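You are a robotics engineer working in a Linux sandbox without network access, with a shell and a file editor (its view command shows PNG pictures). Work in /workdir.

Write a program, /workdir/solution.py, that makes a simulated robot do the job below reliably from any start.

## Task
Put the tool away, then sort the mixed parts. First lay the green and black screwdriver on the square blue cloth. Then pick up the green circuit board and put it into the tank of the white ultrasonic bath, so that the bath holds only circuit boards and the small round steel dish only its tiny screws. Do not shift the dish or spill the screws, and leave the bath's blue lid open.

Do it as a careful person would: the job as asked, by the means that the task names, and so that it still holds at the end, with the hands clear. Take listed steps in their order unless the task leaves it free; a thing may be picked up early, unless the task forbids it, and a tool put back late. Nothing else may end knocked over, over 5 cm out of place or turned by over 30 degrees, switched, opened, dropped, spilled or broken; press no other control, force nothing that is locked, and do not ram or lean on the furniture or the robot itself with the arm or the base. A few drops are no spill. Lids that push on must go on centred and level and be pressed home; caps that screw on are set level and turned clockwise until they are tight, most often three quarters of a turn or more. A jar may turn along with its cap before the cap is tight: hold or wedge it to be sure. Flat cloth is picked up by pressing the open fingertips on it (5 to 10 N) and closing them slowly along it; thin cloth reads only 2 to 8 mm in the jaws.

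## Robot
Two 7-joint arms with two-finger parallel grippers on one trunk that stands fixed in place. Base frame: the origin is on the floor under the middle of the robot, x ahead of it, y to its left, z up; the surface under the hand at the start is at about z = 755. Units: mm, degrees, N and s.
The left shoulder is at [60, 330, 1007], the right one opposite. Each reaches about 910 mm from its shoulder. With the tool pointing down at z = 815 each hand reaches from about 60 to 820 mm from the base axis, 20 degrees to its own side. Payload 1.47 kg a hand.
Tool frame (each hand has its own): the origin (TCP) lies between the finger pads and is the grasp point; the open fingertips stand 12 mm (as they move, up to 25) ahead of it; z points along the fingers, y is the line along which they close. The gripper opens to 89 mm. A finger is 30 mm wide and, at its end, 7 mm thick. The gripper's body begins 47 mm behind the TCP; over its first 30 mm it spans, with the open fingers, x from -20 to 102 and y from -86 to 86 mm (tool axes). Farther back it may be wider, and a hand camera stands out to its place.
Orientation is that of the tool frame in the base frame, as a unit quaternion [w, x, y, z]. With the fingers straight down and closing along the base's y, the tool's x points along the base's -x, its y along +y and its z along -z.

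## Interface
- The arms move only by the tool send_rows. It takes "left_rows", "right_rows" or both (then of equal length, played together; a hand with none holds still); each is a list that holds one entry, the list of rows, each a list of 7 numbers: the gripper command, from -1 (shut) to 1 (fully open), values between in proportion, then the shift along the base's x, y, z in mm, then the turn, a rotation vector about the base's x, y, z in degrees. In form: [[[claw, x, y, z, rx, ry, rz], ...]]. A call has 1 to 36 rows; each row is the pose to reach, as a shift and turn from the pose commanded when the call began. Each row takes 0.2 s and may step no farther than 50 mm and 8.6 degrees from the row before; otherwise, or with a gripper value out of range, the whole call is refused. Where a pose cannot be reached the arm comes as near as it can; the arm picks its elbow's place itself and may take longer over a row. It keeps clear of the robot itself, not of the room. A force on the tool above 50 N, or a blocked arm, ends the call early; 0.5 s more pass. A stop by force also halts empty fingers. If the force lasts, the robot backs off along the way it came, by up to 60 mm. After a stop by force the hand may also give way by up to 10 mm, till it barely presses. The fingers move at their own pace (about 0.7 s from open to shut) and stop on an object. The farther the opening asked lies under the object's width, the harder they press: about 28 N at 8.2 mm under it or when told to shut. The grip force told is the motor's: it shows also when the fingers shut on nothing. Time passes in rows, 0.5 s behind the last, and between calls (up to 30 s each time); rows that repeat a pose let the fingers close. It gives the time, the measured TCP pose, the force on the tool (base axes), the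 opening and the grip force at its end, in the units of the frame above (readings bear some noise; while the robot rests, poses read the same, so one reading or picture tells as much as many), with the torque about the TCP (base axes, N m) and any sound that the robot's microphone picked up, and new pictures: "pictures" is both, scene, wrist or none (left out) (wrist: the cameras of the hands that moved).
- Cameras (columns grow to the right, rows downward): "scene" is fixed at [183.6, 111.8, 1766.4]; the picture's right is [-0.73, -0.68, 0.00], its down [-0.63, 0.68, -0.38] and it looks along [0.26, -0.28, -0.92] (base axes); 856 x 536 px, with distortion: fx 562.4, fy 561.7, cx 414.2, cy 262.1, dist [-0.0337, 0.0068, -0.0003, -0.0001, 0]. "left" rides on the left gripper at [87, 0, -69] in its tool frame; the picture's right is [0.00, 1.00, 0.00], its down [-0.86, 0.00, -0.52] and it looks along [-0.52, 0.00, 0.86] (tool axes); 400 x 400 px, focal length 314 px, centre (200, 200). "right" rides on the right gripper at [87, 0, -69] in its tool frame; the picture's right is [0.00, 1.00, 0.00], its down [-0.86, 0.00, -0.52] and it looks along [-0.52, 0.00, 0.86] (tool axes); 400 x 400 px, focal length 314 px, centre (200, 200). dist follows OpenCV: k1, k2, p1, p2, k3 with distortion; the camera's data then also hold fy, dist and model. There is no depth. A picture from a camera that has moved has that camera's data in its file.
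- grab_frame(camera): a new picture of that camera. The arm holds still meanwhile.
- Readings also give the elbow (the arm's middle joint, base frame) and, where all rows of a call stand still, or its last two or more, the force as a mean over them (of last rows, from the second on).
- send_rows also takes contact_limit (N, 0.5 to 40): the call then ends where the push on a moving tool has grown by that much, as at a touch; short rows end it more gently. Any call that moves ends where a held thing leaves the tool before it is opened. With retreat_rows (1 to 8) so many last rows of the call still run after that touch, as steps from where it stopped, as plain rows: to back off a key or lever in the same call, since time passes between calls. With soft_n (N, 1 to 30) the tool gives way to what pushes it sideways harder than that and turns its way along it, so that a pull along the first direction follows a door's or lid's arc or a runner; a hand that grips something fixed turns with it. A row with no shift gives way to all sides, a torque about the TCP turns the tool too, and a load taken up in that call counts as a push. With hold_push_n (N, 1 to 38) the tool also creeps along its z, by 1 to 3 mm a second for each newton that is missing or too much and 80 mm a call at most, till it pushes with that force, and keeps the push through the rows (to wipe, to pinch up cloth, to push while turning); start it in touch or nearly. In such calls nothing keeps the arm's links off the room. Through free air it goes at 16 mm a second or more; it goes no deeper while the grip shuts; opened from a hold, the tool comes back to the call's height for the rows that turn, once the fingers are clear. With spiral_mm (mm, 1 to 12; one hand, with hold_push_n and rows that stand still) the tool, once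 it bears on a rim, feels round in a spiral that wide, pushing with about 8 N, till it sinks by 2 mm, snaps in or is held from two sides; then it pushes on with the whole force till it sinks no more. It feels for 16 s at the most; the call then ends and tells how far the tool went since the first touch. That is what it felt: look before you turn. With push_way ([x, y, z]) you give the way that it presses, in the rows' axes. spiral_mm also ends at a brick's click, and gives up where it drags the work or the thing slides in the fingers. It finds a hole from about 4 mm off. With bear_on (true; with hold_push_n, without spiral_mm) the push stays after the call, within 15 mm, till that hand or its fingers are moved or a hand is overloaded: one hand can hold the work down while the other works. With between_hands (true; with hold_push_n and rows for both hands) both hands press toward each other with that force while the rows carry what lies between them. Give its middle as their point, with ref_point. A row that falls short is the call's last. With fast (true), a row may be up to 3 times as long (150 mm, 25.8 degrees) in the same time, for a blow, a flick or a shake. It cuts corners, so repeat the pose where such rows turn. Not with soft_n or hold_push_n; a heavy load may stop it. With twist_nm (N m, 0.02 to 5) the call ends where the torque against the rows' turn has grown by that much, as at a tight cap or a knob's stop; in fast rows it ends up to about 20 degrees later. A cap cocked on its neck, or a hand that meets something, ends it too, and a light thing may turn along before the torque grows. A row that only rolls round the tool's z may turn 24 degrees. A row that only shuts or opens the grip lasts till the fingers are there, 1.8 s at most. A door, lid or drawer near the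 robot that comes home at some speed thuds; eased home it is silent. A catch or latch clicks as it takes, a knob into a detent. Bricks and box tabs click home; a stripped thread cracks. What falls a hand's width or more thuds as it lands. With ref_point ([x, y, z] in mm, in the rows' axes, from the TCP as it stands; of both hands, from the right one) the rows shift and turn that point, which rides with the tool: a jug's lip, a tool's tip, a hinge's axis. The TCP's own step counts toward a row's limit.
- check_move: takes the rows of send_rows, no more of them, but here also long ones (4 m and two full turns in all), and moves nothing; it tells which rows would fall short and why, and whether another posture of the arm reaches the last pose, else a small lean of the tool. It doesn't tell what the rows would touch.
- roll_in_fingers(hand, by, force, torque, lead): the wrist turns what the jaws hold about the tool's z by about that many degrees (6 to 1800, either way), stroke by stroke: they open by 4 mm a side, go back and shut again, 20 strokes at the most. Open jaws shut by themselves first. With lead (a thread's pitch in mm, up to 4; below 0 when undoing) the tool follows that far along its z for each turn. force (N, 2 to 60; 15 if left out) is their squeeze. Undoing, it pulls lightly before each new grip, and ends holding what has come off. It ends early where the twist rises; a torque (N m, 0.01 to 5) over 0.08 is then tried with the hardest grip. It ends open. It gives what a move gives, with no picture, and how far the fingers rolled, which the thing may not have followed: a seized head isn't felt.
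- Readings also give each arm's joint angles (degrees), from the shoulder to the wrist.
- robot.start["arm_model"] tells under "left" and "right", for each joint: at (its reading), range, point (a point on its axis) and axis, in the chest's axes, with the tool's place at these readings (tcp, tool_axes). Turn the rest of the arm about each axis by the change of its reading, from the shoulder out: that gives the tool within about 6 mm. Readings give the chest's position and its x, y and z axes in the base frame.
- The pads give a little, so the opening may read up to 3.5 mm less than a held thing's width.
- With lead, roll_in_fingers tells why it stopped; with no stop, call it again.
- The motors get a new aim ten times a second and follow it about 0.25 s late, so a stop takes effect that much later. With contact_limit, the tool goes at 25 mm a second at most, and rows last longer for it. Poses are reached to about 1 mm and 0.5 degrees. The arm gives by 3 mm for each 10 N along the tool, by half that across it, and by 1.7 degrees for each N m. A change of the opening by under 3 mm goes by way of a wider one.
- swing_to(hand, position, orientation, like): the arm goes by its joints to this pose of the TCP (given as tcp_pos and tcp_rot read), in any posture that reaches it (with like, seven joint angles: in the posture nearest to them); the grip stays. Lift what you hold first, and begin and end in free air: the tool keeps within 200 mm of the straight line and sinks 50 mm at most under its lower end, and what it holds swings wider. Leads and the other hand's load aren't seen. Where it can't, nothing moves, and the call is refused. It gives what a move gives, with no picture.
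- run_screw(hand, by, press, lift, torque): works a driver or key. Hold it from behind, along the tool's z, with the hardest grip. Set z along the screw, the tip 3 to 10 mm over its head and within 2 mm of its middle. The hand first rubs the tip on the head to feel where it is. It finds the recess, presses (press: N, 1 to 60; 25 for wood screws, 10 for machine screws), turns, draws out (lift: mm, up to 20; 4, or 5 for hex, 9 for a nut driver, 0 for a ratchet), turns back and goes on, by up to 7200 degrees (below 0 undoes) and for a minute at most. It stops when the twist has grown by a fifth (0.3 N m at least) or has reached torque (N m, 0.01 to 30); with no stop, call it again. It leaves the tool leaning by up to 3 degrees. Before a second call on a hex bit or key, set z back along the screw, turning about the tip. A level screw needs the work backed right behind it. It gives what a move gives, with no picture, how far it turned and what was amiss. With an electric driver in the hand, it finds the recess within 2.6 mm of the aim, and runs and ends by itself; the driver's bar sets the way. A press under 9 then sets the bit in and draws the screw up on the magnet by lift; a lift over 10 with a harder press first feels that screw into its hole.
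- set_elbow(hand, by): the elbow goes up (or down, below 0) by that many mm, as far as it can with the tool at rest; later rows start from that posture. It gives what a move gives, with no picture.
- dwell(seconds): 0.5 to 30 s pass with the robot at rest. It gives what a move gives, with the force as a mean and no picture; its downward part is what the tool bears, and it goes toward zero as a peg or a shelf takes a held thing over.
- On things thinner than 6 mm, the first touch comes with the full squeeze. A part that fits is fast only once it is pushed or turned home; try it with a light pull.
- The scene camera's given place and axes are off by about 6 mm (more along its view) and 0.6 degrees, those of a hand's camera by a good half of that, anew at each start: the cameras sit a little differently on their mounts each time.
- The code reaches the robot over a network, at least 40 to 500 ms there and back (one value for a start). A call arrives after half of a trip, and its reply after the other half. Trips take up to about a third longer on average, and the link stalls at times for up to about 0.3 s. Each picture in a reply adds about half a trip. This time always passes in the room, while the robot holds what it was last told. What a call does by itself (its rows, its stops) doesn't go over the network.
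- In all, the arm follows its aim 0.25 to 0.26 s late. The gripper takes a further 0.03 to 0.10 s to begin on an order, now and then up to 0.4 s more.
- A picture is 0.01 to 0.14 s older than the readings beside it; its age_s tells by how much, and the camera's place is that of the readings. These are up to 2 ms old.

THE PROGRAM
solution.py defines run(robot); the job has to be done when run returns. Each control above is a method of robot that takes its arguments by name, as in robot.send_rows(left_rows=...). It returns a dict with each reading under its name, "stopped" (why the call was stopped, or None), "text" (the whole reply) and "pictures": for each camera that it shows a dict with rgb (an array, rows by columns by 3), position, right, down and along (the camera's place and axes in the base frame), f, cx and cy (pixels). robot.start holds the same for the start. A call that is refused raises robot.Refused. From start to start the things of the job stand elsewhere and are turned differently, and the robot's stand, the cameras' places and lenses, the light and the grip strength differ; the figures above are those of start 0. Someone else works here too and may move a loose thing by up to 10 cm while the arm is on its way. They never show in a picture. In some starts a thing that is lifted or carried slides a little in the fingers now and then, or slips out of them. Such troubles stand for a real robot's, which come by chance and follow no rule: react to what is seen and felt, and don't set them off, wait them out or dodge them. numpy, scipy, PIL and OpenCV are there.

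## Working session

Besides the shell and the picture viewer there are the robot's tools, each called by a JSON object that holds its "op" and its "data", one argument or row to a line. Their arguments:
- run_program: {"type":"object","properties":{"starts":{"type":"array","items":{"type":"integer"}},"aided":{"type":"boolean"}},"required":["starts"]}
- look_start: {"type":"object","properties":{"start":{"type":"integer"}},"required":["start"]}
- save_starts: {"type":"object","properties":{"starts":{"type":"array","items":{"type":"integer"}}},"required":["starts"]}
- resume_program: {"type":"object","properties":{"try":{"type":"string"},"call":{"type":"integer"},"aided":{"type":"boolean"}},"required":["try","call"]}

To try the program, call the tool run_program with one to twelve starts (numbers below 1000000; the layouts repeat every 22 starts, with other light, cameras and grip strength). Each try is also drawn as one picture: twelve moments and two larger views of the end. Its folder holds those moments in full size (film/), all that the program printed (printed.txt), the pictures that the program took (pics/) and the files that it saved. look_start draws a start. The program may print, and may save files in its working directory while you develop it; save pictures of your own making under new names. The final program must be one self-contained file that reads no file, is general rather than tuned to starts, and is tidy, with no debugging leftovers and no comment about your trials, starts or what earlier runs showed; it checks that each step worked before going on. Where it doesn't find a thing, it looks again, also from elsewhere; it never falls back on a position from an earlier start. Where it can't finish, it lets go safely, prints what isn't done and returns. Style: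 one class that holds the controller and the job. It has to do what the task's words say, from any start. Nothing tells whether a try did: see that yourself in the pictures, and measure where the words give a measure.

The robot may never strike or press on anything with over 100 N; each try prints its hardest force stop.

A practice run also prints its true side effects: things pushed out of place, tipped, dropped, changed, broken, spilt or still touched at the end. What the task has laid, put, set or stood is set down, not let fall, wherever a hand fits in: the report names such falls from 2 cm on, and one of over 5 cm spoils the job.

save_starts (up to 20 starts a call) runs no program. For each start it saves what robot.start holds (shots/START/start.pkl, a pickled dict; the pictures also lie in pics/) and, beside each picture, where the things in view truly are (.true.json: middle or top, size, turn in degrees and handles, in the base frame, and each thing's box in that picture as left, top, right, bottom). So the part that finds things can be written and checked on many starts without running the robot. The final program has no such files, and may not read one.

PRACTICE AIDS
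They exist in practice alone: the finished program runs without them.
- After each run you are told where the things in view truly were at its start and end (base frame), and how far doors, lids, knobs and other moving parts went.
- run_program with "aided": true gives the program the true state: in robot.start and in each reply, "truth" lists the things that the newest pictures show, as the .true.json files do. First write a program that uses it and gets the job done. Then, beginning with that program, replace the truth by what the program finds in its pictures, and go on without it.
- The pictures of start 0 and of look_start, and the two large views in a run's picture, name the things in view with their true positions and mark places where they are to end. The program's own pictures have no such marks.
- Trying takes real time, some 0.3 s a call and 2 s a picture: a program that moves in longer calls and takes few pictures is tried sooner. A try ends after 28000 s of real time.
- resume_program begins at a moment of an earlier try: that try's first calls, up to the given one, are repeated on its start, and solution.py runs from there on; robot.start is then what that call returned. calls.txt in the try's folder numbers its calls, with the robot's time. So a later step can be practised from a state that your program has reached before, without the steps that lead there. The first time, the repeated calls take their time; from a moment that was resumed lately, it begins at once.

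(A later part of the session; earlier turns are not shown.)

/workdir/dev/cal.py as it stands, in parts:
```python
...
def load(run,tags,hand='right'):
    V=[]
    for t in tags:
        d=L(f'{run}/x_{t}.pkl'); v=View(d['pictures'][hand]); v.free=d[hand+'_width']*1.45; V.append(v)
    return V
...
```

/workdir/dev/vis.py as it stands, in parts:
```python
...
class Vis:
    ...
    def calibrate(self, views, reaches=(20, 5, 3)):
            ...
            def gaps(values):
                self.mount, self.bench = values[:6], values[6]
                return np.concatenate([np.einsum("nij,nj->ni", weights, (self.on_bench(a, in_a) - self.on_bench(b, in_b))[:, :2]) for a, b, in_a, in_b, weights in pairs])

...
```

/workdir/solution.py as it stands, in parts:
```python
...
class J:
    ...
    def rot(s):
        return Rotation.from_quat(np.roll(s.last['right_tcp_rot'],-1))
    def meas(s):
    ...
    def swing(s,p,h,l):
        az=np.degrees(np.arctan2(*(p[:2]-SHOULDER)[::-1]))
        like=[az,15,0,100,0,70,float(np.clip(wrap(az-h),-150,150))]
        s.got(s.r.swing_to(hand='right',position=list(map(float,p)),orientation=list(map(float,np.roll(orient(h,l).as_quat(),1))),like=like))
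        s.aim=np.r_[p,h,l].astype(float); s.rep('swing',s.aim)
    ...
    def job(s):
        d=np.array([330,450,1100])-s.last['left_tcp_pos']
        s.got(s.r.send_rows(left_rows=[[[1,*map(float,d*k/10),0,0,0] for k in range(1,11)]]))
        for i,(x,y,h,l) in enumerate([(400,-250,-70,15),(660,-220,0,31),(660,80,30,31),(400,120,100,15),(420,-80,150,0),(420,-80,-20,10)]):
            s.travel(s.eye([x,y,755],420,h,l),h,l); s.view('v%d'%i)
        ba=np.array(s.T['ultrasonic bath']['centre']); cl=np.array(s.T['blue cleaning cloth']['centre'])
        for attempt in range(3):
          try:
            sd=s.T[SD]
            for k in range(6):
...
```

View /workdir/dev/m1.png

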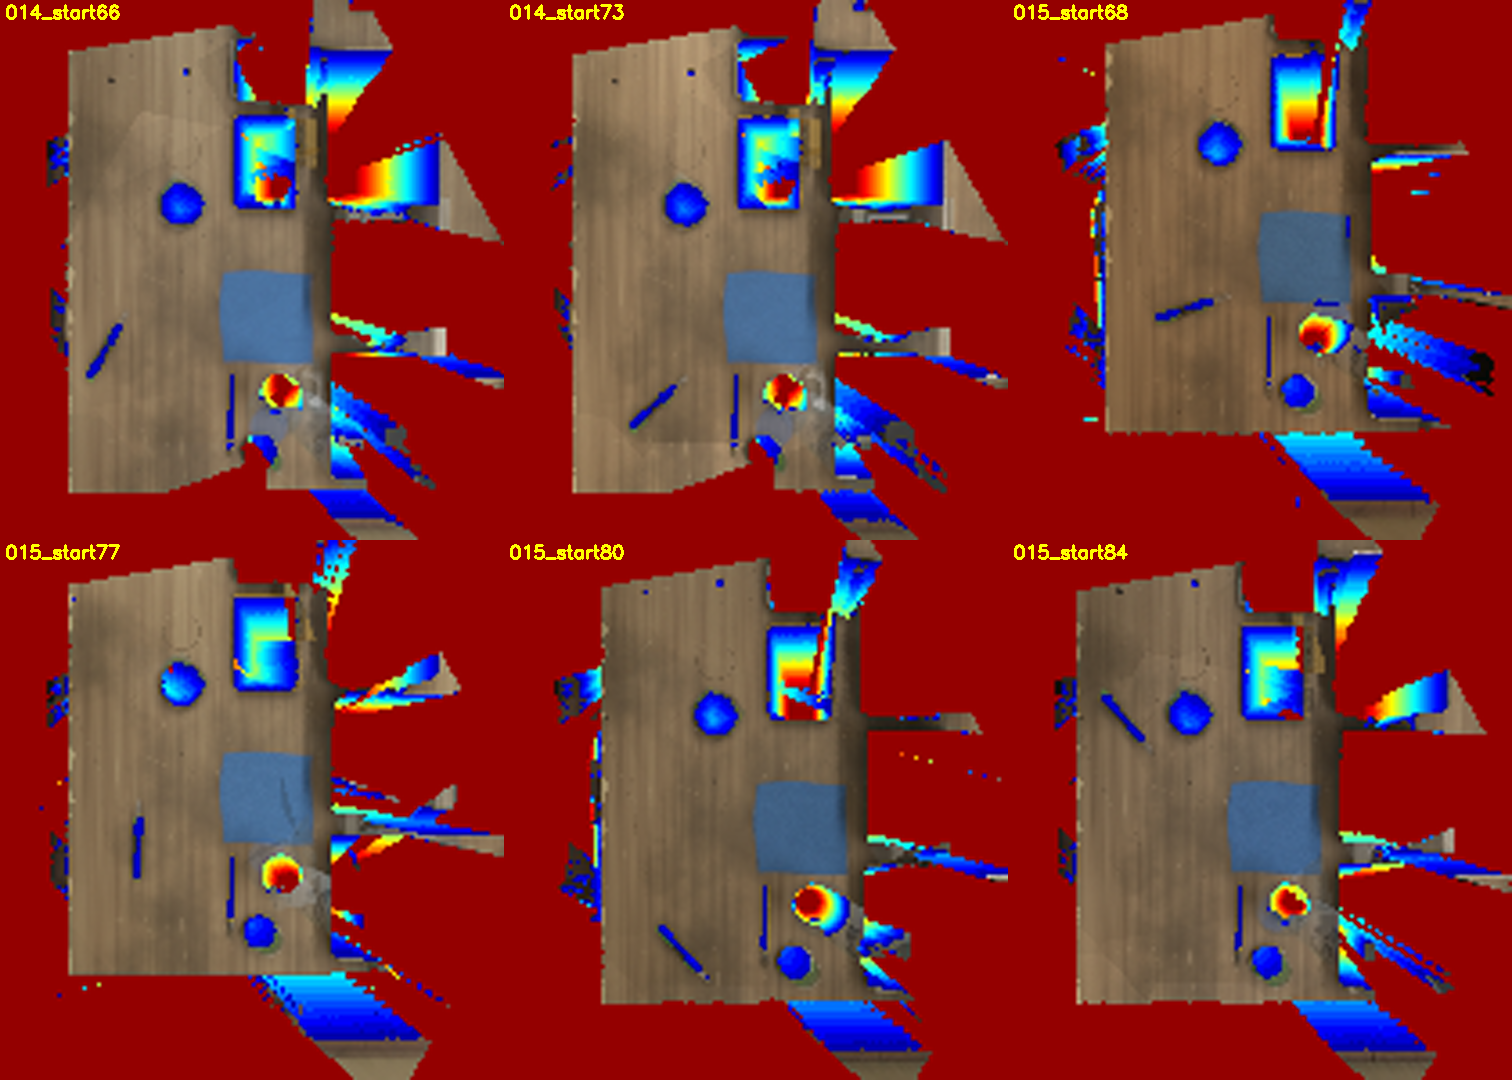

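```bash
cd /workdir; tail -32 runs/013_start0/solution.py | cut -c1-260; cat runs/013_start0/printed.txt | cut -c1-200 | head -30; python - <<'E'
import pickle
s=pickle.load(open('shots/0/start.pkl','rb'))
m=s['arm_model']['right']; print([j['range'] for j in (m['joints'] if 'joints' in m else m)])
E
grep -h "force on the tool" runs/015_*/log.txt | awk 'NR%3==1' | cut -c1-75
```

```text
        except Lost: pass
def at(c,h,l,w,side=-1):
    return np.array(c,float)-orient(h,l).apply([15*side,0,tip(w)])
def run(robot):
    s=J(robot); s.w=72
    s.move(s.aim[:3]+[0,0,40],pictures='wrist')
    s.travel([390,-70,830],0,0); s.move(pictures='wrist')
    for k,(under,lean,inset,lift,l2) in enumerate([(3,50,0,0,0),(3,58,0,0,0),(4.5,58,0,0,0),(6,58,0,0,0),(9,58,0,0,0),(3,58,24,12,-22),(3,45,24,12,-22),(4,45,24,12,-22),(3,35,24,12,-22),(3,-22,24,16,30),(3,-22,24,22,45),(4,58,24,12,-22)]):
        b=s.T[BD]; h=wrap(b['yaw']+90+30,180)-30 if 0 else wrap(b['yaw']-60,180)+60
        side=-1 if lean>0 else 1
        c=np.array(b['centre'])+side*inset*U(h); c[2]=755
        s.move([*s.aim[:2],830]); s.move(at(c+[0,0,8],h,lean,42,side),h,lean,w=47,hold=2); s.settle()
        s.move(s.aim[:3]-[0,0,20],step=2,contact_limit=2); z0=s.last['right_tcp_pos'][2]
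        s.move(hold=2,hold_push_n=3); s.aim[:3]=s.meas()[:3]
        s.move(w=42-under,hold=6,hold_push_n=3); s.aim[:3]=s.meas()[:3]
        out=[k,under,lean,inset,lift,l2,'z',z0,s.last['right_tcp_pos'][2],'w',s.last['right_width'],'ff',s.last['right_finger_force']]
        def st(t):
            b=s.T[BD]; out.extend(['|',t,s.last['right_width'],s.last['right_finger_force'],b['centre'][2],b['tilt']])
        if inset:
            s.move(s.aim[:3]+[0,0,lift],step=2,pictures='wrist'); st('up')
            c=s.aim[:3]+orient(h,lean).apply([15*side,0,tip(42)])
            ls=np.linspace(lean,l2,20)[1:]; back=orient(h,lean).inv()
            rows=[[s.w/44.5-1,*map(float,at(c,h,l,42,side)-s.aim[:3]),*map(float,(orient(h,l)*back).as_rotvec(degrees=True))] for l in ls]
            s.got(s.r.send_rows(right_rows=[rows],pictures='wrist')); s.aim=np.r_[at(c,h,l2,42,side),h,l2]; st('rock'); s.view('r%d'%k)
            s.move(w=30,hold=2)
        s.move(s.aim[:3]+[0,0,16],step=2,hold=2,pictures='wrist'); st('lift'); b=s.T[BD]
        if b['centre'][2]>759:
            s.move(s.aim[:3]+[-40,-40,0],s.aim[3]+30,step=20); s.move(s.aim[:3]+[40,40,0],s.aim[3]-30,step=20,hold=10,pictures='wrist'); st('after')
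            s.move(s.aim[:3]-[0,0,24],step=2,contact_limit=2)
        print(*out)
        s.move(w=52,hold=2); s.move([*s.aim[:2],810],pictures='wrist')
    pickle.dump(s.views,open('views.pkl','wb'))
0 3 50 0 0 0 z 781.5 781.9 w 41.1 ff 4.4 | lift 41.1 3.7 771.0 0 | after 41.1 4.5 771.0 0
1 3 58 0 0 0 z 780.0 780.3 w 41.6 ff 6.6 | lift 41.6 6.5 771.0 0 | after 41.6 6.2 772.0 0
2 4.5 58 0 0 0 z 780.0 780.5 w 41.7 ff 9.8 | lift 37.3 0.0 756.0 0
3 6 58 0 0 0 z 780.1 781.0 w 36.4 ff 3.0 | lift 35.2 0.1 756.0 0
4 9 58 0 0 0 z 780.3 781.3 w 31.1 ff 2.0 | lift 32.8 0.0 756.0 0
5 3 58 24 12 -22 z 779.8 780.2 w 40.4 ff 4.8 | up 40.4 4.5 767.0 0 | rock 39.2 0.0 756.0 0 | lift 30.4 0.1 756.0 0
6 3 45 24 12 -22 z 812.3 813.0 w 39.3 ff 0.1 | up 39.3 0.0 756.0 0 | rock 39.3 0.0 756.0 0 | lift 30.5 0.0 756.0 0
7 4 45 24 12 -22 z 804.9 804.6 w 38.4 ff 0.0 | up 38.4 0.1 756.0 0 | rock 38.4 0.1 756.0 0 | lift 30.6 0.1 756.0 0
8 3 35 24 12 -22 z 788.8 788.0 w 39.3 ff 0.0 | up 39.3 0.0 756.0 0 | rock 39.3 0.1 756.0 0 | lift 30.5 0.0 756.0 0
9 3 -22 24 16 30 z 782.2 782.8 w 41.0 ff 4.6 | up 41.0 4.8 771.0 0 | rock 40.1 3.7 761.0 8 | lift 29.5 0.1 756.0 0
10 3 -22 24 22 45 z 782.4 782.7 w 40.9 ff 3.7 | up 40.9 4.5 776.0 0 | rock 38.5 0.1 757.0 0 | lift 29.8 0.2 756.0 0
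11 4 58 24 12 -22 z 812.1 812.6 w 37.8 ff 0.1 | up 37.8 0.1 756.0 0 | rock 37.8 0.2 756.0 0 | lift 29.6 0.0 756.0 0
move   t= 41.4 [ 442 -203  765   88    0] err [ 0.3  0.3 14.5  0.1  0. ] q 
move   t= 47.7 [ 424 -142  765  198    0] err [ 0.2  0.1 14.6 -0.1  0.2] q 
move   t= 40.3 [ 363 -296  765  179    0] err [-0.2 -0.3 14.6 -0.1 -0.1] q 
move   t=145.8 [812 -54 825   0  34] err [ 1.2  0.7 27.9  0.  -0. ] q [ 41 
move   t=116.5 [762  -4 825   0  34] err [ 1.  -1.5 34.1  0.3 -0. ] q [ 50 
move   t=115.0 [812 -54 825   0  34] err [-0.4 -0.7 26.1 -0.3  0.1] q [ 41 
move   t=158.1 [812 -54 825   0  34] err [-0.5  1.1 20.   0.1 -0.1] q [ 40 
move   t= 42.9 [321  74 765 130   0] err [-0.3  0.4 14.4  0.1 -0.1] q [ 43 
move   t= 44.0 [288  74 765 248   0] err [ 0.5  0.5 14.5 -0.2  0.2] q [  22
move   t= 51.6 [ 397 -281  765  249    0] err [-0.  -1.  14.5  0.1  0.1] q Traceback (most recent call last):
  File "<stdin>", line 3, in <module>
TypeError: string indices must be integers, not 'str'
```

```bash
cd /workdir; python - <<'E'
import pickle
s=pickle.load(open('shots/0/start.pkl','rb'))
m=s['arm_model']['right']; print({k:v for k,v in m.items() if k in('range','at')} or m.keys())
E
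for f in runs/015_*/log.txt; do grep -m1 "force on the tool" $f | cut -c15-70; done; grep -h -A1 MOVED runs/01[456]_*/log.txt | grep MOVED | cut -c1-100; grep -h LOST runs/0*/printed.txt | cut -c1-160
```

```text
{'at': [63.73, -41.1, -23.68, 116.08, -15.64, 102.11, -137.93], 'range': [[-175.0, 175.0], [-116.0, 118.0], [-175.0, 175.0], [-3.0, 181.0], [-175.0, 175.0], [-95.0, 178.0], [-175.0, 175.0]]}
 [ 442 -203  765   88    0] err [ 0.3  0.3 14.5  0.1  0.
 [ 424 -142  765  198    0] err [ 0.2  0.1 14.6 -0.1  0.
 [ 363 -296  765  179    0] err [-0.2 -0.3 14.6 -0.1 -0.
 [ 358 -137  765   88    0] err [-0.6  0.7 14.6  0.1  0.
 [369 100 765 129   0] err [ 0.3 -0.1 14.5 -0.2 -0.3] q 
 [ 420 -308  765  133    0] err [ 0.5 -0.  14.7  0.1  0.
 [ 307 -306  765  115    0] err [ 0.7  0.2 14.6  0.   0.
 [321  74 765 130   0] err [-0.3  0.4 14.4  0.1 -0.1] q 
 [288  74 765 248   0] err [ 0.5  0.5 14.5 -0.2  0.2] q 
 [ 397 -281  765  249    0] err [-0.  -1.  14.5  0.1  0.
MOVED 1 [408.0, -345.0, 761.0] [451.0, -316.0, 761.0] 116.0
MOVED 1 [305.0, -25.0, 761.0] [283.0, 61.0, 761.0] -112.0
MOVED 1 [378.0, -351.0, 761.0] [392.0, -294.0, 761.0] -111.0
LOST green circuit board [611.  50. 815.   0.   0.] [571.0, 67.0, 756.0]
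LOST green precision screwdriver [ 397. -234.  810.  343.    0.] [379.0, -238.0, 761.0]
LOST green precision screwdriver [ 438. -158.  811.  149.    0.] [412.0, -240.0, 761.0]
LOST green circuit board [610. -87. 892.  -0.  23.] [588.0, -67.0, 757.0]
LOST green precision screwdriver [ 493. -116.  781.  100.    0.] [517.0, -41.0, 761.0]
```

```bash
cd /workdir; cat > dev/main.py <<'E'
"""Lays the screwdriver on the cloth, then moves the green board from the screw dish into the ultrasonic bath.

The right hand does the work, and its camera finds the things. A hand pose is (x, y, z, heading, lean):
heading is the way the hand camera sticks out, and lean swings the fingers from straight down toward it.
Lengths are in mm and angles in degrees; a "height" is counted from the bench.
"""
import itertools
from collections import namedtuple

import cv2
import numpy as np
from scipy.optimize import least_squares
from scipy.spatial.transform import Rotation

# A thing is recognised by a stencil of patches. Each patch is the band from inner to outer around a
# rectangle's outline, shifted along the thing's axis, in which a colour is wanted (weight > 0) or not.
Patch = namedtuple("Patch", "colour weight length width inner outer shift", defaults=[0])
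Thing = namedtuple("Thing", "name heights symmetry least_score patches")
Place = namedtuple("Place", "centre yaw height score")
FILLED = -999

BOARD_LENGTH, BOARD_WIDTH = 62, 42
DISH_RADIUS, RIM_HEIGHT = 33.3, 15
CLOTH_SIDE = 148
TANK_FLOOR = 54

SCREWDRIVER = Thing("screwdriver", [6], 360, 0.6, [
    Patch("handle", 0.7, 96, 10, FILLED, 0),
    Patch("handle", -0.7, 96, 10, 2, 7),
    Patch("handle", -0.2, 0, 0, FILLED, 5, -55),
    Patch("green", 0.15, 0, 0, FILLED, 4, -43),
    Patch("green", 0.15, 0, 0, FILLED, 4, 43),
    Patch("green", -0.3, 24, 8, FILLED, 0),
    Patch("grey", 0.2, 26, 2.5, FILLED, 0, 64),
    Patch("grey", -0.2, 26, 2.5, FILLED, 0, -64)])
CLOTH = Thing("cloth", [2], 90, 0.6, [
    Patch("blue", 0.5, CLOTH_SIDE, CLOTH_SIDE, FILLED, -15),
    Patch("blue", 0.5, CLOTH_SIDE, CLOTH_SIDE, -15, 0),
    Patch("blue", -0.5, CLOTH_SIDE, CLOTH_SIDE, 0, 15)])
BOARD = Thing("green board", [2, RIM_HEIGHT + 1, TANK_FLOOR + 3], 180, 0.36, [
    Patch("green", 1, BOARD_LENGTH, BOARD_WIDTH, -4, 0),
    Patch("green", -1, BOARD_LENGTH, BOARD_WIDTH, 0, 4)])
DISH = Thing("dish", [RIM_HEIGHT], 1, 0.36, [
    Patch("wood", -1, 0, 0, DISH_RADIUS - 3, DISH_RADIUS),
    Patch("wood", 1, 0, 0, DISH_RADIUS, DISH_RADIUS + 3)])
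BATH = Thing("bath", [110], 180, 0.33, [
    Patch("white", 0.8, 135, 185, -11, 0),
    Patch("white", -0.4, 135, 185, 0, 10),
    Patch("white", -0.4, 135, 185, -30, -20)])
TOOL_ENDS = -48, 79
WOOD = np.array([1.21, 1.0, 0.76])

SHOULDER = np.array([60, -330])
CAMERA, SIGHT_LINE = np.array([87, 0, -69]), np.array([-0.43, 0, 0.9])
MOUNT_SPREAD, BENCH_SPREAD = np.array([4, 4, 8, 0.5, 0.5, 0.5]), 2
OPEN, HALF_FINGER = 89, 15
HAND_OUTLINE = np.array([
    *itertools.product([-15, 15], [-25, 25], [10]),
    *itertools.product([-15, 15], [-55, 55], [-20]),
    *itertools.product([-20, 20, 60, 102], [-86, -43, 0, 43, 86], [-47]),
    *itertools.product([-60], [-40, 0, 40], [-78, -118]),
    *itertools.product([-50, 0, 50], [-50, 0, 50], [-170, -230])], float)
LEFT_PARK = np.array([330, 450, 1100])
UP = np.array([0, 0, 1.0])
TRAVEL_HEIGHT = 300

# The bench within reach, and the (x, y, heading, lean) it is looked at with.
MAP_CENTRE, MAP_RADIUS, MAP_CELL = np.array([550, -50, 0]), 480, 6
SCAN = [(400, -250, -70, 15), (660, -220, 0, 31), (730, -50, 0, 35), (660, 80, 30, 31),
        (400, 120, 100, 15), (420, -80, 150, 0), (420, -80, -20, 10)]
WIDE_SCAN = [(350, -430, -60, 10), (600, -400, -20, 31), (780, -180, 10, 45), (780, 80, 30, 45),
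             (560, 260, 55, 40), (320, 260, 90, 30), (300, -50, 100, 5), (540, -80, 30, 25)]
ATTEMPTS = 8


def unit(angle):
    return np.array([np.cos(np.radians(angle)), np.sin(np.radians(angle)), 0])


def wrap(angle, period=360):
    return (angle + period / 2) % period - period / 2


def bearing(point):
    """The direction of points as seen from the right shoulder."""
    return np.degrees(np.arctan2(point[..., 1] - SHOULDER[1], point[..., 0] - SHOULDER[0]))


def pose(point, heading, lean=0):
    """A hand pose, with the heading wound so that the wrist is least twisted."""
    return np.r_[point, bearing(point) + wrap(heading - bearing(point)), lean]


def orientation(poses):
    angles = np.stack(np.broadcast_arrays(180, -poses[..., 4], poses[..., 3]), -1)
    return Rotation.from_euler("xyz", angles, degrees=True)


def between(start, goal, step):
    """Evenly spaced poses that lead from start to goal."""
    change = goal - start
    count = int(max(np.linalg.norm(change[:3]) / step, np.linalg.norm(change[3:]) / 8)) + 1
    return np.linspace(start, goal, count + 1)[1:]


def fingertip(opening):
    """How far the fingertips stand ahead of the TCP."""
    return np.interp(opening, [0, 20, 42, 56, 70, 89], [24.4, 25.2, 23.9, 21.7, 18.4, 12.2])


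def offset(point, place):
    """A point's distances along and across a place's axis."""
    return np.array([(point - place.centre) @ unit(place.yaw + turn) for turn in (0, 90)])


def ramp(value, low, high):
    return np.clip((value - low) / (high - low), 0, 1)


class BenchJob:
    def __init__(self, robot):
        self.robot = robot
        self.reading = robot.start
        self.aim = self.measured()
        self.opening = OPEN
        self.bench = 755.0
        self.mount = np.zeros(6)
        self.gain = None
        self.relief = None
        self.places = {}

    # Moving

    def measured(self):
        x, y, z = Rotation.from_quat(np.roll(self.reading["right_tcp_rot"], -1)).apply([1, 0, 0])
        return pose(np.array(self.reading["right_tcp_pos"]), *np.degrees([np.arctan2(y, x), np.arcsin(z)]))

    def at(self, point, height):
        return np.r_[point[:2], self.bench + height]

    def holding(self):
        return self.reading["right_width"] > self.opening + 1.2

    def move(self, goal, step=40, opening=None, rest=0, **options):
        """Goes straight to a pose and tells whether it got there without a stop."""
        self.opening = self.opening if opening is None else opening
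        path = [*between(self.aim, goal, step), *[goal] * rest]
        for first in range(0, len(path), 24):
            part = np.array(path[first:first + 24])
            turns = (orientation(part) * orientation(self.aim).inv()).as_rotvec(degrees=True)
            rows = np.c_[np.full(len(part), 2 * self.opening / OPEN - 1), part[:, :3] - self.aim[:3], turns]
            self.reading = self.robot.send_rows(right_rows=[rows.tolist()], **options)
            self.aim = part[-1]
            if self.reading["stopped"] or np.linalg.norm(self.measured()[:3] - self.aim[:3]) > 8:
                self.aim = self.measured()
                return False
        return True

    def shift(self, by, step=40, **options):
        return self.move(self.aim + np.r_[by, 0, 0], step, **options)

    def set_opening(self, opening, rest=3, **options):
        return self.move(self.aim, opening=opening, rest=rest, **options)

    def settle(self):
        """Takes out what is left between the aimed and the measured position."""
        for _ in range(3):
            goal = self.aim
            if np.abs(goal - self.measured())[:3].max() > 0.7:
                self.aim = np.r_[self.measured()[:3], goal[3:]]
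                self.move(goal, rest=2)

    def touch_down(self, depth, force, step=2):
        """Sinks by up to depth and tells whether something stopped the hand."""
        return not self.shift(-depth * UP, step, contact_limit=force) and bool(self.reading["stopped"])

    def rise(self):
        if self.aim[2] < self.bench + TRAVEL_HEIGHT - 10:
            self.move(np.r_[self.at(self.aim, TRAVEL_HEIGHT), self.aim[3:]], opening=self.opening)

    def swing_over(self, goal):
        """Brings the empty hand over a pose at travel height, in an elbow-up posture."""
        self.rise()
        over = np.r_[self.at(goal, TRAVEL_HEIGHT), goal[3:]]
        posture = np.array([bearing(goal), 15, 0, 100, 0, 70, np.clip(bearing(goal) - goal[3], -150, 150)])
        try:
            self.reading = self.robot.swing_to(hand="right", position=over[:3].tolist(), like=posture.tolist(),
                                               orientation=np.roll(orientation(over).as_quat(), 1).tolist())
        except self.robot.Refused:
            return False
        self.aim = self.measured() if self.reading["stopped"] else over
        return self.move(over, opening=OPEN, rest=2)

    def park_left_hand(self):
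        way = LEFT_PARK - self.reading["left_tcp_pos"]
        rows = [[1, *point[:3].tolist(), 0, 0, 0] for point in between(np.zeros(5), np.r_[way, 0, 0], 40)]
        self.reading = self.robot.send_rows(left_rows=[rows])

    def let_go(self):
        """Sets down whatever the hand still holds and lifts the hand clear."""
        if self.holding():
            self.touch_down(self.aim[2] - self.bench, 3, step=3)
            self.set_opening(self.reading["right_width"] + 6)
        self.rise()

    # Keeping clear

    def cost(self, path):
        """Grows as the hand would dip into things, twist its wrist or go a long way."""
        poses = np.concatenate([path[:1], *(between(a, b, 25) for a, b in zip(path, path[1:]))])
        points = poses[:, None, :3] + HAND_OUTLINE @ orientation(poses).as_matrix().transpose(0, 2, 1)
        cells = np.rint((points - MAP_CENTRE + MAP_RADIUS) / MAP_CELL).astype(int).clip(0, len(self.relief) - 1)
        dip = np.maximum(self.bench + self.relief[cells[..., 1], cells[..., 0]] - points[..., 2], 0).sum()
        twist = np.abs(bearing(poses) - poses[:, 3]).max()
        length = np.linalg.norm(np.diff(poses, axis=0), axis=1).sum()
        return dip + 0.1 * (twist + length) + 200 * max(twist - 155, 0)

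    def carry(self, goals, step=20):
        """Takes what is held, at its height, to the one of the goals that has the clearest way."""
        paths = []
        for goal, share, x, y in itertools.product(goals, (0, 0.5, 1), *[range(-160, 161, 80)] * 2):
            middle = (self.aim[:3] + goal[:3]) / 2 + [x, y, 0]
            paths.append([self.aim, np.r_[middle, self.aim[3:] + share * (goal - self.aim)[3:]], goal])
        return all(self.move(stop, step) and self.holding() for stop in min(paths, key=self.cost)[1:])

    # Seeing

    def snap(self):
        view = dict(self.robot.grab_frame(camera="right")["pictures"]["right"])
        return {**view, "opening": self.reading["right_width"]}

    def look(self):
        return self.sort_colours(self.snap())

    def scan(self, stations):
        """Takes a picture from travel height toward each (x, y, heading, lean)."""
        views = []
        for x, y, heading, lean in stations:
            camera, sight = orientation(np.array([0, 0, 0, heading, lean])).apply([CAMERA, SIGHT_LINE])
            if self.swing_over(pose([x, y, 0] - camera + sight * (TRAVEL_HEIGHT + camera[2]) / sight[2], heading, lean)):
                views.append(self.snap())
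        if self.gain is None:
            pixels = np.concatenate([view["rgb"][::4, ::4].reshape(-1, 3) for view in views]) + 1.0
            tint = np.log(pixels[:, :2] / pixels[:, 1:]) - np.log(WOOD[:2] / WOOD[1:])
            self.gain = WOOD / np.median(pixels[np.abs(tint).max(1) < 0.12], 0)
        return [self.sort_colours(view) for view in views]

    def inspect(self, point):
        """Three views from around a point."""
        heading = bearing(point)
        lean = np.clip((np.linalg.norm(point[:2] - SHOULDER) - 250) / 12, 0, 42)
        return self.scan([(*(point + 70 * unit(heading + turn))[:2], heading, lean) for turn in (60, 180, -60)])

    def sort_colours(self, view):
        """Adds colour layers, judged against the bench's wood and with the fingers masked out."""
        red, green, blue = np.moveaxis(view["rgb"] * self.gain + 0.03, 2, 0)
        light = np.maximum(np.maximum(red, green), blue)
        warmth = np.log(red / blue)
        tint = np.log(np.dstack([red / green, green / blue]))
        smooth = cv2.blur(tint, (3, 3))
        bare_wood = (np.abs(smooth - [0.18, 0.28]) < [0.07, 0.09]).all(2)
        bare_cloth = (np.abs(smooth - [-0.39, -0.32]) < [0.14, 0.1]).all(2)
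        greenness = ramp(np.log(green / np.maximum(red, blue)), 0.02, 0.26)
        layers = {
            "seen": 1.0,
            "grain": np.log(red + green + blue),
            "green": greenness,
            "handle": np.maximum(greenness, ramp(light, 0.65, 0.45) * ramp(np.abs(warmth), 0.3, 0.15)),
            "blue": ramp(warmth, -0.3, -0.55) * ramp(light, 0.7, 1.0),
            "grey": ramp(np.abs(warmth), 0.36, 0.14),
            "white": ramp(np.abs(warmth - 0.08), 0.2, 0.1) * ramp(light, 1.2, 1.7),
            "wood": ramp(np.abs(tint - [0.18, 0.27]), 0.165, 0.105).prod(2),
            "bare": cv2.medianBlur((bare_wood | bare_cloth).astype(np.uint8), 5),
        }
        rows, columns = np.indices(light.shape)
        seen = (rows < 230) | (np.abs(columns - view["cx"]) < 1.25 * view["opening"])
        return {**view, **{name: (layer * seen).astype(np.float32) for name, layer in layers.items()}}

    def camera(self, view):
        axes = np.array([view["right"], view["down"], view["along"]]).T
        turn = Rotation.from_rotvec(self.mount[3:], degrees=True).as_matrix()
        return view["position"] + axes @ self.mount[:3], axes @ turn

    def project(self, view, points):
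        place, axes = self.camera(view)
        local = (points - place) @ axes
        return view["f"] * local[..., :2] / np.maximum(local[..., 2:], 1) + [view["cx"], view["cy"]] - 0.5

    def on_bench(self, view, pixels):
        place, axes = self.camera(view)
        rays = np.c_[(pixels + 0.5 - [view["cx"], view["cy"]]) / view["f"], np.ones(len(pixels))] @ axes.T
        return place + rays * (self.bench - place[2]) / rays[:, 2:]

    def grid(self, centre, radius, cell, height):
        steps = np.arange(-round(radius / cell), round(radius / cell) + 1) * cell
        return np.dstack(np.broadcast_arrays(centre[0] + steps, centre[1] + steps[:, None], self.bench + height))

    def sample(self, view, layer, points):
        return cv2.remap(view[layer], self.project(view, points).astype(np.float32), None, cv2.INTER_LINEAR)

    def match_grain(self, first, second, reach):
        """Pixels of two views that show the same spots of wood, with a weight matrix for each pair."""
        drop = first["position"][2] - self.bench
        cell, half = drop / 300, 12
        slack = int(reach / cell) + 2
        points = self.grid(self.on_bench(first, np.array([[200, 160]]))[0], 0.8 * drop, cell, 0)
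        grains, usable = [], np.ones(points.shape[:2], np.uint8)
        for view in (first, second):
            wood = (self.sample(view, "wood", points) > 0.3).astype(np.float32)
            grain = self.sample(view, "grain", points) * wood
            fine, coarse = (cv2.GaussianBlur(grain, (0, 0), sigma) / (cv2.GaussianBlur(wood, (0, 0), sigma) + 1e-4)
                            for sigma in (1, 4))
            wood = cv2.erode(wood, np.ones((5, 5)))
            grains.append(np.clip(fine - coarse, -0.08, 0.08) * wood)
            usable &= cv2.blur(wood, (2 * half + 1,) * 2, borderType=cv2.BORDER_CONSTANT) > 0.98
        spots = cv2.goodFeaturesToTrack(grains[0], 80, 0.005, 14, mask=usable, blockSize=15)
        padded = np.pad(grains[1], slack)
        pairs = []
        for x, y in [] if spots is None else spots[:, 0].astype(int):
            patch = grains[0][y - half:y + half + 1, x - half:x + half + 1]
            window = padded[y - half:y + half + 2 * slack + 1, x - half:x + half + 2 * slack + 1]
            fit = cv2.matchTemplate(window, patch, cv2.TM_CCOEFF_NORMED)
            _, best, _, (i, j) = cv2.minMaxLoc(fit)
            if best < 0.7 or min(i, j) == 0 or max(i, j) == 2 * slack:
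                continue
            peak = fit[j - 1:j + 2, i - 1:i + 2].astype(float)
            skew = (peak[0, 2] + peak[2, 0] - peak[0, 0] - peak[2, 2]) / 4
            bend = np.array([[2 * best - peak[1, 0] - peak[1, 2], skew], [skew, 2 * best - peak[0, 1] - peak[2, 1]]])
            if np.linalg.det(bend) < 1e-4:
                continue
            slope = np.array([peak[1, 2] - peak[1, 0], peak[2, 1] - peak[0, 1]]) / 2
            shift = np.r_[np.linalg.solve(bend, slope) + [i, j] - slack, 0] * cell
            weight = np.linalg.cholesky(bend / (1.03 - best)).T * 2 / cell
            pairs.append((self.project(first, points[y, x]), self.project(second, points[y, x] + shift), weight))
        return [np.array(column) for column in zip(*pairs)]

    def calibrate(self, views):
        """Fits the camera's mounting and the bench's level so that the wood grain of all views lines up."""
        def gaps(values):
            self.mount, self.bench = values[:6], values[6]
            return np.concatenate([
                np.einsum("nij,nj->ni", weights, (self.on_bench(a, in_a) - self.on_bench(b, in_b))[:, :2])
                for a, b, in_a, in_b, weights in matches])

        def residuals(values, trust):
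            return np.r_[(gaps(values) * trust[:, None]).ravel(), (values - nominal) / [*MOUNT_SPREAD, BENCH_SPREAD]]

        values = nominal = np.r_[self.mount, self.bench]
        for reach in (20, 5, 3):
            matches = [(a, b, *pairs) for a, b in itertools.combinations(views, 2)
                       if (pairs := self.match_grain(a, b, reach))]
            if not matches:
                return False
            for scale in np.geomspace(reach, 1, 5):
                trust = 1 / scale / (1 + (gaps(values) ** 2).sum(1) / (2 * scale) ** 2)
                values = least_squares(residuals, values, args=(trust,), max_nfev=4).x
            misses = np.linalg.norm(gaps(values), axis=1)
        return (misses < 2).sum() > 60

    def carve(self, views):
        """How high things may stand on the bench: a column ends where some view sees bare bench through it."""
        relief, solid = 0, True
        for height in range(10, TRAVEL_HEIGHT - 40, 10):
            points = self.grid(MAP_CENTRE, MAP_RADIUS, MAP_CELL, height)
            solid &= np.max([self.sample(view, "bare", points) for view in views], 0) < 0.5
            relief += 10.0 * solid
        return cv2.dilate(relief, cv2.getStructuringElement(cv2.MORPH_ELLIPSE, (7, 7)))

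    def match(self, thing, views, centre, radius, cell, height, yaws):
        """The best fit of a thing's stencil on the views, which are merged into a plan at the given height."""
        extent = max(np.hypot(abs(patch.shift) + patch.length / 2, patch.width / 2) + patch.outer
                     for patch in thing.patches)
        half = int(extent / cell) + 1
        points = self.grid(centre, radius + half * cell, cell, height)
        count = np.maximum(sum(self.sample(view, "seen", points) for view in views), 0.5)
        plans = {colour: sum(self.sample(view, colour, points) for view in views) / count
                 for colour in {patch.colour for patch in thing.patches}}
        y, x = np.mgrid[-half:half + 1, -half:half + 1] * cell
        scores = []
        for yaw in yaws:
            cos, sin, _ = unit(yaw)
            stencils = {colour: np.zeros(x.shape, np.float32) for colour in plans}
            for patch in thing.patches:
                u = np.abs(x * cos + y * sin - patch.shift) - patch.length / 2
                v = np.abs(y * cos - x * sin) - patch.width / 2
                distance = np.hypot(np.maximum(u, 0), np.maximum(v, 0)) + np.minimum(np.maximum(u, v), 0)
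                area = ramp(patch.outer - distance, -cell / 2, cell / 2) - ramp(patch.inner - distance, -cell / 2, cell / 2)
                stencils[patch.colour] += patch.weight * area / area.sum()
            scores.append(sum(cv2.matchTemplate(plans[colour], stencils[colour], cv2.TM_CCORR) for colour in plans))
        best, row, column = np.unravel_index(np.argmax(scores), np.shape(scores))
        return Place(points[row + half, column + half], yaws[best], height, scores[best][row, column])

    def locate(self, thing, views, centre, radius, heights=None):
        """Where the views show a thing near centre, or None."""
        places = []
        for height in heights or thing.heights:
            rough = self.match(thing, views, centre, radius, 3, height, range(0, thing.symmetry, 6))
            yaws = [rough.yaw + end + nudge for end in range(0, thing.symmetry, 180) for nudge in range(-5, 6)]
            places.append(self.match(thing, views, rough.centre, 5, 1 if thing in (CLOTH, BATH) else 0.5, height, yaws))
        best = max(places, key=lambda place: place.score)
        return best if views and best.score > thing.least_score else None

    def survey(self):
        self.park_left_hand()
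        views = self.scan(SCAN)
        if not self.calibrate(views):
            views += self.scan(WIDE_SCAN)
            if not self.calibrate(views):
                raise RuntimeError("the bench is not seen well enough")
        self.relief = self.carve(views)
        for thing in (SCREWDRIVER, CLOTH, BOARD, DISH, BATH):
            self.places[thing.name] = self.locate(thing, views, MAP_CENTRE, MAP_RADIUS)

    def find(self, *things):
        """Where things are now. Each is sought around its last place, and then all over the bench."""
        views = []
        for thing in things:
            last, place = self.places[thing.name], None
            if last and views:
                place = self.locate(thing, views, last.centre, 130)
            if last and not place:
                views = self.inspect(last.centre)
                place = self.locate(thing, views, last.centre, 130)
            for stations in (SCAN, WIDE_SCAN):
                if not place and (glimpse := self.locate(thing, self.scan(stations), MAP_CENTRE, MAP_RADIUS)):
                    views = self.inspect(glimpse.centre)
                    place = self.locate(thing, views, glimpse.centre, 130)
            if not place:
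                raise RuntimeError(f"the {thing.name} is not found")
            self.places[thing.name] = place
        return [self.places[thing.name] for thing in things]

    def confirm(self, thing, view, tolerance):
        """A thing's place in a closer view, or None if it is no longer where it was."""
        last = self.places[thing.name]
        place = self.locate(thing, [view], last.centre, 15, [last.height])
        if not place or np.linalg.norm(place.centre - last.centre) > tolerance:
            return None
        if abs(wrap(place.yaw - last.yaw, min(thing.symmetry, 180))) > 10:
            return None
        self.places[thing.name] = place
        return place

    # The screwdriver

    def tool_is_on_cloth(self):
        tool, cloth = self.find(SCREWDRIVER, CLOTH)
        ends = [offset(tool.centre + end * unit(tool.yaw), cloth) for end in TOOL_ENDS]
        return np.abs(ends).max() < CLOTH_SIDE / 2 - 5

    def pick_tool(self):
        tool = self.places[SCREWDRIVER.name]
        grips = [pose(self.at(tool.centre, 25), tool.yaw + turn) for turn in (0, 180)]
        grip = min(grips, key=lambda grip: self.cost([grip]))
        if not self.swing_over(grip):
            return False
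        for height, opening in ((150, OPEN), (70, OPEN), (38, 36)):
            heading = grip[3] + wrap(tool.yaw - grip[3], 180)
            arrived = self.move(np.r_[self.at(tool.centre, height), heading, 0], 30, opening, rest=2)
            tool = self.confirm(SCREWDRIVER, self.look(), 10)
            if not (arrived and tool):
                return False
        if not self.touch_down(25, 3) or self.aim[2] > self.bench + fingertip(self.opening) + 6:
            return False
        self.shift(1.5 * UP, rest=1)
        if not self.confirm(SCREWDRIVER, self.look(), 6):
            return False
        self.set_opening(0, rest=1)
        return 7 < self.reading["right_width"] < 17 and self.shift(30 * UP, 10) and self.holding()

    def lay_tool(self):
        """Lays the held screwdriver along a diagonal of the cloth."""
        tool, cloth = self.places[SCREWDRIVER.name], self.places[CLOTH.name]
        middle = np.mean(TOOL_ENDS) * unit(tool.yaw) @ unit(self.aim[3])
        goals = [pose(np.r_[cloth.centre[:2], self.aim[2]] - middle * unit(heading), heading)
                 for heading in cloth.yaw + np.arange(45, 360, 90)]
        if not (self.carry(goals) and self.touch_down(45, 4) and self.holding()):
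            return False
        self.shift(0.5 * UP, opening=18, rest=4)
        return self.shift(50 * UP, 10)

    # The board

    def board_is_in_tank(self):
        board, = self.find(BOARD)
        bath = self.places[BATH.name]
        return board.height > TANK_FLOOR and bool((np.abs(offset(board.centre, bath)) < [35, 65]).all())

    def rim_grip(self, board, dish, heading):
        """Where the fingers take a board by its short edges and miss the dish, and how far that is from its middle."""
        along, across = offset(board.centre, dish._replace(yaw=heading))
        nudge = np.clip(across, -2, 2)
        gap = abs(BOARD_LENGTH / 2 - abs(across - nudge))
        outward = max(np.sqrt(max((DISH_RADIUS + 2) ** 2 - gap ** 2, 0)) + HALF_FINGER - along, 0)
        point = board.centre + outward * unit(heading) - nudge * unit(heading + 90)
        return pose(self.at(point, 4 + fingertip(BOARD_LENGTH)), heading), outward

    def pick_board_from_rim(self):
        """Lifts the board off the dish. One that is held too near its edge is only drawn out for a better grip."""
        board, dish = self.places[BOARD.name], self.places[DISH.name]
        grip, outward = min((self.rim_grip(board, dish, board.yaw + turn) for turn in (-90, 90)), key=lambda it: it[1])
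        if not (self.swing_over(grip) and self.move(grip + [0, 0, 35, 0, 0], 30, opening=78, rest=2)):
            return False
        view = self.look()
        board, dish = self.confirm(BOARD, view, 6), self.confirm(DISH, view, 6)
        if not (board and dish):
            return False
        grip, outward = self.rim_grip(board, dish, grip[3] + wrap(board.yaw + 90 - grip[3], 180))
        self.move(grip + [0, 0, 20, 0, 0], 10, rest=2)
        self.settle()
        if not self.move(grip, 4, rest=2, contact_limit=3):
            return False
        self.settle()
        self.set_opening(BOARD_LENGTH - 12)
        if abs(self.reading["right_width"] - BOARD_LENGTH + 1) > 2:
            self.set_opening(BOARD_LENGTH + 12)
            return False
        if outward > 14:
            for by, step in ((2.5 * UP, 2), ((outward - 9) * unit(grip[3]), 4), (-2 * UP, 1)):
                self.shift(by, step)
            self.set_opening(BOARD_LENGTH + 12)
            return False
        return self.shift(24 * UP, 4) and self.holding()

    def lay_board_in_tank(self):
        """Comes in over the bath's front, leaning so that the hand camera clears the open lid."""
        bath = self.places[BATH.name]
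        heading = bearing(bath.centre) + wrap(bath.yaw - bearing(bath.centre), 180)

        def station(ahead, height, lean=28, aside=0):
            return pose(self.at(bath.centre + ahead * unit(heading) + aside * unit(heading + 90), height), heading, lean)

        if not self.carry([station(-190, 50, 0, aside) for aside in (-40, 0, 40)]):
            return False
        if not all(self.move(stop, 20) and self.holding() for stop in (station(-126, 170), station(-6, 165))):
            return False
        laid = self.move(station(4, 110), 8, contact_limit=4) and self.touch_down(45, 2, step=1.5)
        if laid:
            self.shift(1.5 * UP)
            self.set_opening(BOARD_LENGTH + 4)
        self.move(station(-20, 165), 8, contact_limit=8)
        self.move(station(-70, 220), 20)
        return laid

    def return_board_to_rim(self):
        """Pinches a board that lies flat with the fingers' corners and lays it on the dish, where it can be gripped."""
        def pinch(point, heading, lean):
            corner = orientation(np.array([0, 0, 0, heading, lean])).apply([-HALF_FINGER, 0, fingertip(BOARD_WIDTH)])
            return pose(point - corner, heading, lean)

        board, dish = self.places[BOARD.name], self.places[DISH.name]
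        grips = [pinch(self.at(board.centre, 10), board.yaw + turn, lean) for turn in (0, 180) for lean in (55, 45, 35)]
        grips.sort(key=lambda grip: self.cost([grip]) - 5 * grip[4])
        grip = next((grip for grip in grips if self.swing_over(grip)), None)
        if grip is None or not self.move(grip + [0, 0, 25, 0, 0], 30, rest=2):
            return False
        board = self.confirm(BOARD, self.look(), 8)
        if not board:
            return False
        grip = pinch(self.at(board.centre, 10), grip[3] + wrap(board.yaw - grip[3], 180), grip[4])
        self.move(grip, 10, opening=BOARD_WIDTH + 6, rest=2, contact_limit=4)
        self.settle()
        if not self.touch_down(20, 2):
            return False
        for opening, rest in ((self.opening, 1), (BOARD_WIDTH - 3, 5)):
            self.set_opening(opening, rest, hold_push_n=3)
            self.aim = np.r_[self.measured()[:3], grip[3:]]
        if not (self.shift(25 * UP, 2) and self.holding()):
            return False
        goals = [pinch(self.at(dish.centre + 23 * unit(side), 25), side + turn, grip[4])
                 for side in bearing(dish.centre) + np.arange(-120, 121, 30) for turn in (-90, 90)]
        if self.carry(goals):
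            self.settle()
            self.shift((RIM_HEIGHT + 1 - 25) * UP, 1.5, contact_limit=1.5)
            self.set_opening(BOARD_WIDTH + 8)
            self.shift(20 * UP, 4)
        return False

    # The job

    def put_tool_away(self):
        for _ in range(ATTEMPTS):
            if self.tool_is_on_cloth():
                return
            if self.pick_tool():
                self.lay_tool()
            self.let_go()
        raise RuntimeError("the screwdriver could not be laid down")

    def sort_board(self):
        self.find(BATH)
        for _ in range(ATTEMPTS):
            if self.board_is_in_tank():
                return
            self.find(DISH)
            if self.places[BOARD.name].height < RIM_HEIGHT:
                self.return_board_to_rim()
            elif self.pick_board_from_rim():
                self.lay_board_in_tank()
            self.let_go()
        raise RuntimeError("the board could not be laid in the tank")

    def run(self):
        undone = ["the screwdriver on the cloth", "the green board in the bath"]
        try:
            self.survey()
            self.put_tool_away()
            undone.pop(0)
            self.sort_board()
            undone.pop(0)
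            print("Done: the screwdriver lies on the cloth and the green board in the bath.")
        except (RuntimeError, self.robot.Refused) as trouble:
            self.let_go()
            print(f"Not done: {' and '.join(undone)} ({trouble}).")


def run(robot):
    BenchJob(robot).run()
E
cat > dev/tail.py <<'E'


# ---- dev tail ----
import pickle, time, traceback
class Dev(BenchJob):
    def __init__(s, robot):
        s.L = []; s.V = []; s.depth = 0
        super().__init__(robot)
    def note(s, *a): s.L.append('%6.1f ' % s.reading['time_s'] + ' ' * s.depth + ' '.join(map(str, a)))
    def snap(s):
        v = super().snap(); s.V.append(v); s.note('snap', len(s.V) - 1); return v
    def move(s, goal, step=40, opening=None, rest=0, **o):
        ok = super().move(goal, step, opening, rest, **o); e = s.measured() - goal; e[3] = wrap(e[3]); r = s.reading
        s.note('move', goal.round().astype(int), 'ok' if ok else 'NO', 'err', e.round(1), 'q', np.round(r['right_joint angles']).astype(int), 'w', r['right_width'], 'F', r['right_contact_force'], (r['stopped'] or '')[-60:], r.get('sound') or '')
        return ok
    def match(s, *a):
        p = super().match(*a)
        if a[4] < 3: s.note('match', a[0].name, len(a[1]), p.centre.round(1), p.yaw, p.height, round(float(p.score), 2))
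        return p
def _wrapit(name):
    def f(s, *a, **k):
        s.note('>', name); s.depth += 1
        try: r = getattr(BenchJob, name)(s, *a, **k)
        finally: s.depth -= 1
        s.note('<', name, r if isinstance(r, (bool, np.bool_)) else '', np.r_[s.mount, s.bench].round(1) if name == 'calibrate' else '')
        return r
    setattr(Dev, name, f)
for _n in ('calibrate', 'tool_is_on_cloth', 'pick_tool', 'lay_tool', 'board_is_in_tank', 'pick_board_from_rim', 'draw_board_out', 'lay_board_in_tank', 'return_board_to_rim', 'carry', 'let_go'):
    if hasattr(BenchJob, _n): _wrapit(_n)
def run(robot):
    np.set_printoptions(suppress=True, linewidth=200)
    j = Dev(robot)
    try: j.run()
    except Exception:
        j.L.append(traceback.format_exc()); print(traceback.format_exc()[-400:])
    finally:
        open('log.txt', 'w').write('\n'.join(j.L) + '\n')
        pickle.dump(dict(views=j.V, mount=j.mount, bench=j.bench, gain=j.gain, relief=j.relief), open('snaps.pkl', 'wb'))
E
cat dev/main.py dev/tail.py > solution.py; python -c "import solution"; df -h /workdir | tail -1
```

```text
/dev/vda        252G  2.3G   79G   3% /
```

{"op": "run_program", "data": {
  "starts": [100,101]
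}}

```text
start 100: the program ran to its end; ended at 402 s after 221 calls; force stops 0; side effects: none; picture: runs/017_start100/film.png
truly, at the start (base frame, mm): green precision screwdriver middle [467.0, -96.0, 761.0], turned -59.0 degrees; blue cleaning cloth middle [622.0, -107.0, 756.0]; green circuit board middle [482.0, 85.0, 772.0], turned 141.0 degrees; ultrasonic bath middle [800.0, -40.0, 810.0], turned -90.0 degrees; steel screw dish middle [480.0, 80.0, 763.0], turned 90.0 degrees; blue bottle cap middle [645.0, -235.0, 938.0], turned -90.0 degrees; test button middle [600.0, 190.0, 775.0], slid to -0.0 (shut 0.0, open 2.0); battery tester middle [620.0, 150.0, 782.0], turned -90.0 degrees; wireless charging pad middle [630.0, 300.0, 770.0], turned -90.0 degrees; distilled water bottle middle [645.0, -235.0, 849.0], turned -90.0 degrees
truly, at the end (base frame, mm): green precision screwdriver middle [620.0, -102.0, 762.0], turned 134.0 degrees; blue cleaning cloth middle [621.0, -107.0, 756.0]; green circuit board middle [799.0, -41.0, 812.0], turned 92.0 degrees; ultrasonic bath middle [800.0, -40.0, 810.0], turned -90.0 degrees; distilled water bottle middle [645.0, -235.0, 849.0], turned -90.0 degrees; bath start button middle [732.0, -95.0, 809.0], slid to -0.0 (shut 0.0, open 2.0); steel screw dish middle [479.0, 80.0, 763.0], turned 90.0 degrees; yellow mask brush middle [563.0, -269.0, 758.0], turned -92.0 degrees; solder mask tin middle [610.0, -330.0, 764.0], turned -90.0 degrees; battery tester middle [620.0, 150.0, 782.0], turned -90.0 degrees; bath lid middle [885.0, -40.0, 934.0], turned to 105.0 degrees (shut 0.0, open 105.0); heat switch middle [722.0, 124.0, 790.0], turned to -12.0 degrees (shut -12.0, open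 12.0); test button middle [600.0, 190.0, 775.0], slid to -0.0 (shut 0.0, open 2.0); uv curing lamp middle [800.0, -270.0, 825.0], turned -90.0 degrees; press lid middle [639.0, 465.0, 790.0], turned to -4.0 degrees (shut 0.0, open 110.0)
truly, parts that move: test button slides from 0 (shut) to 2 (open) mm: -0 at the start, -0 to -0 on the way, -0 at the end; press lid turns from 0 (shut) to 110 (open) degrees: -4 at the start, -4 to -4 on the way, -4 at the end; uv start button slides from 0 (shut) to 2 (open) mm: -0 at the start, -0 to -0 on the way, -0 at the end; bath start button slides from 0 (shut) to 2 (open) mm: -0 at the start, -0 to -0 on the way, -0 at the end; bath lid turns from 0 (shut) to 105 (open) degrees: 105 at the start, 105 to 105 on the way, 105 at the end; heat switch turns from -12 (shut) to 12 (open) degrees: -12 at the start, -12 to -12 on the way, -12 at the end; top bench pedestal drawer slides from 0 (shut) to 455 (open) mm: 0 at the start, 0 to 0 on the way, 0 at the end
Not done: the green board in the bath (the green board is not found).

start 101: the program ran to its end; ended at 307 s after 230 calls; force stops 0; side effects: none; picture: runs/017_start101/film.png
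truly, at the start (base frame, mm): green precision screwdriver middle [360.0, 111.0, 761.0], turned 129.0 degrees; blue cleaning cloth middle [622.0, -107.0, 756.0]; green circuit board middle [482.0, 85.0, 772.0], turned 141.0 degrees; ultrasonic bath middle [800.0, -40.0, 810.0], turned -90.0 degrees; blue bottle cap middle [645.0, -235.0, 938.0], turned -90.0 degrees; steel screw dish middle [480.0, 80.0, 763.0], turned 90.0 degrees; test button middle [600.0, 190.0, 775.0], slid to -0.0 (shut 0.0, open 2.0); distilled water bottle middle [645.0, -235.0, 849.0], turned -90.0 degrees; battery tester middle [620.0, 150.0, 782.0], turned -90.0 degrees
truly, at the end (base frame, mm): green precision screwdriver middle [619.0, -103.0, 762.0], turned -46.0 degrees; blue cleaning cloth middle [622.0, -107.0, 756.0]; green circuit board middle [803.0, -40.0, 813.0], turned 89.0 degrees; ultrasonic bath middle [800.0, -40.0, 810.0], turned -90.0 degrees; blue bottle cap middle [645.0, -235.0, 938.0], turned -90.0 degrees; distilled water bottle middle [645.0, -235.0, 849.0], turned -90.0 degrees; bath start button middle [732.0, -95.0, 809.0], slid to -0.0 (shut 0.0, open 2.0); steel screw dish middle [480.0, 80.0, 763.0], turned 90.0 degrees; yellow mask brush middle [563.0, -269.0, 758.0], turned -92.0 degrees; solder mask tin middle [610.0, -330.0, 764.0], turned -90.0 degrees; blue circuit board middle [800.0, -5.0, 810.0], turned 90.0 degrees; battery tester middle [620.0, 150.0, 782.0], turned -90.0 degrees; bath lid middle [885.0, -40.0, 934.0], turned to 105.0 degrees (shut 0.0, open 105.0); heat switch middle [722.0, 124.0, 790.0], turned to -12.0 degrees (shut -12.0, open 12.0); uv start button middle [800.0, -340.0, 895.0], slid to -0.0 (shut 0.0, open 2.0);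 test button middle [600.0, 190.0, 775.0], slid to -0.0 (shut 0.0, open 2.0)
truly, parts that move: test button slides from 0 (shut) to 2 (open) mm: -0 at the start, -0 to -0 on the way, -0 at the end; press lid turns from 0 (shut) to 110 (open) degrees: -4 at the start, -4 to -4 on the way, -4 at the end; uv start button slides from 0 (shut) to 2 (open) mm: -0 at the start, -0 to -0 on the way, -0 at the end; bath start button slides from 0 (shut) to 2 (open) mm: -0 at the start, -0 to -0 on the way, -0 at the end; bath lid turns from 0 (shut) to 105 (open) degrees: 105 at the start, 105 to 105 on the way, 105 at the end; heat switch turns from -12 (shut) to 12 (open) degrees: -12 at the start, -12 to -12 on the way, -12 at the end; top bench pedestal drawer slides from 0 (shut) to 455 (open) mm: 0 at the start, 0 to 0 on the way, 0 at the end
Not done: the green board in the bath (the green board is not found).
```

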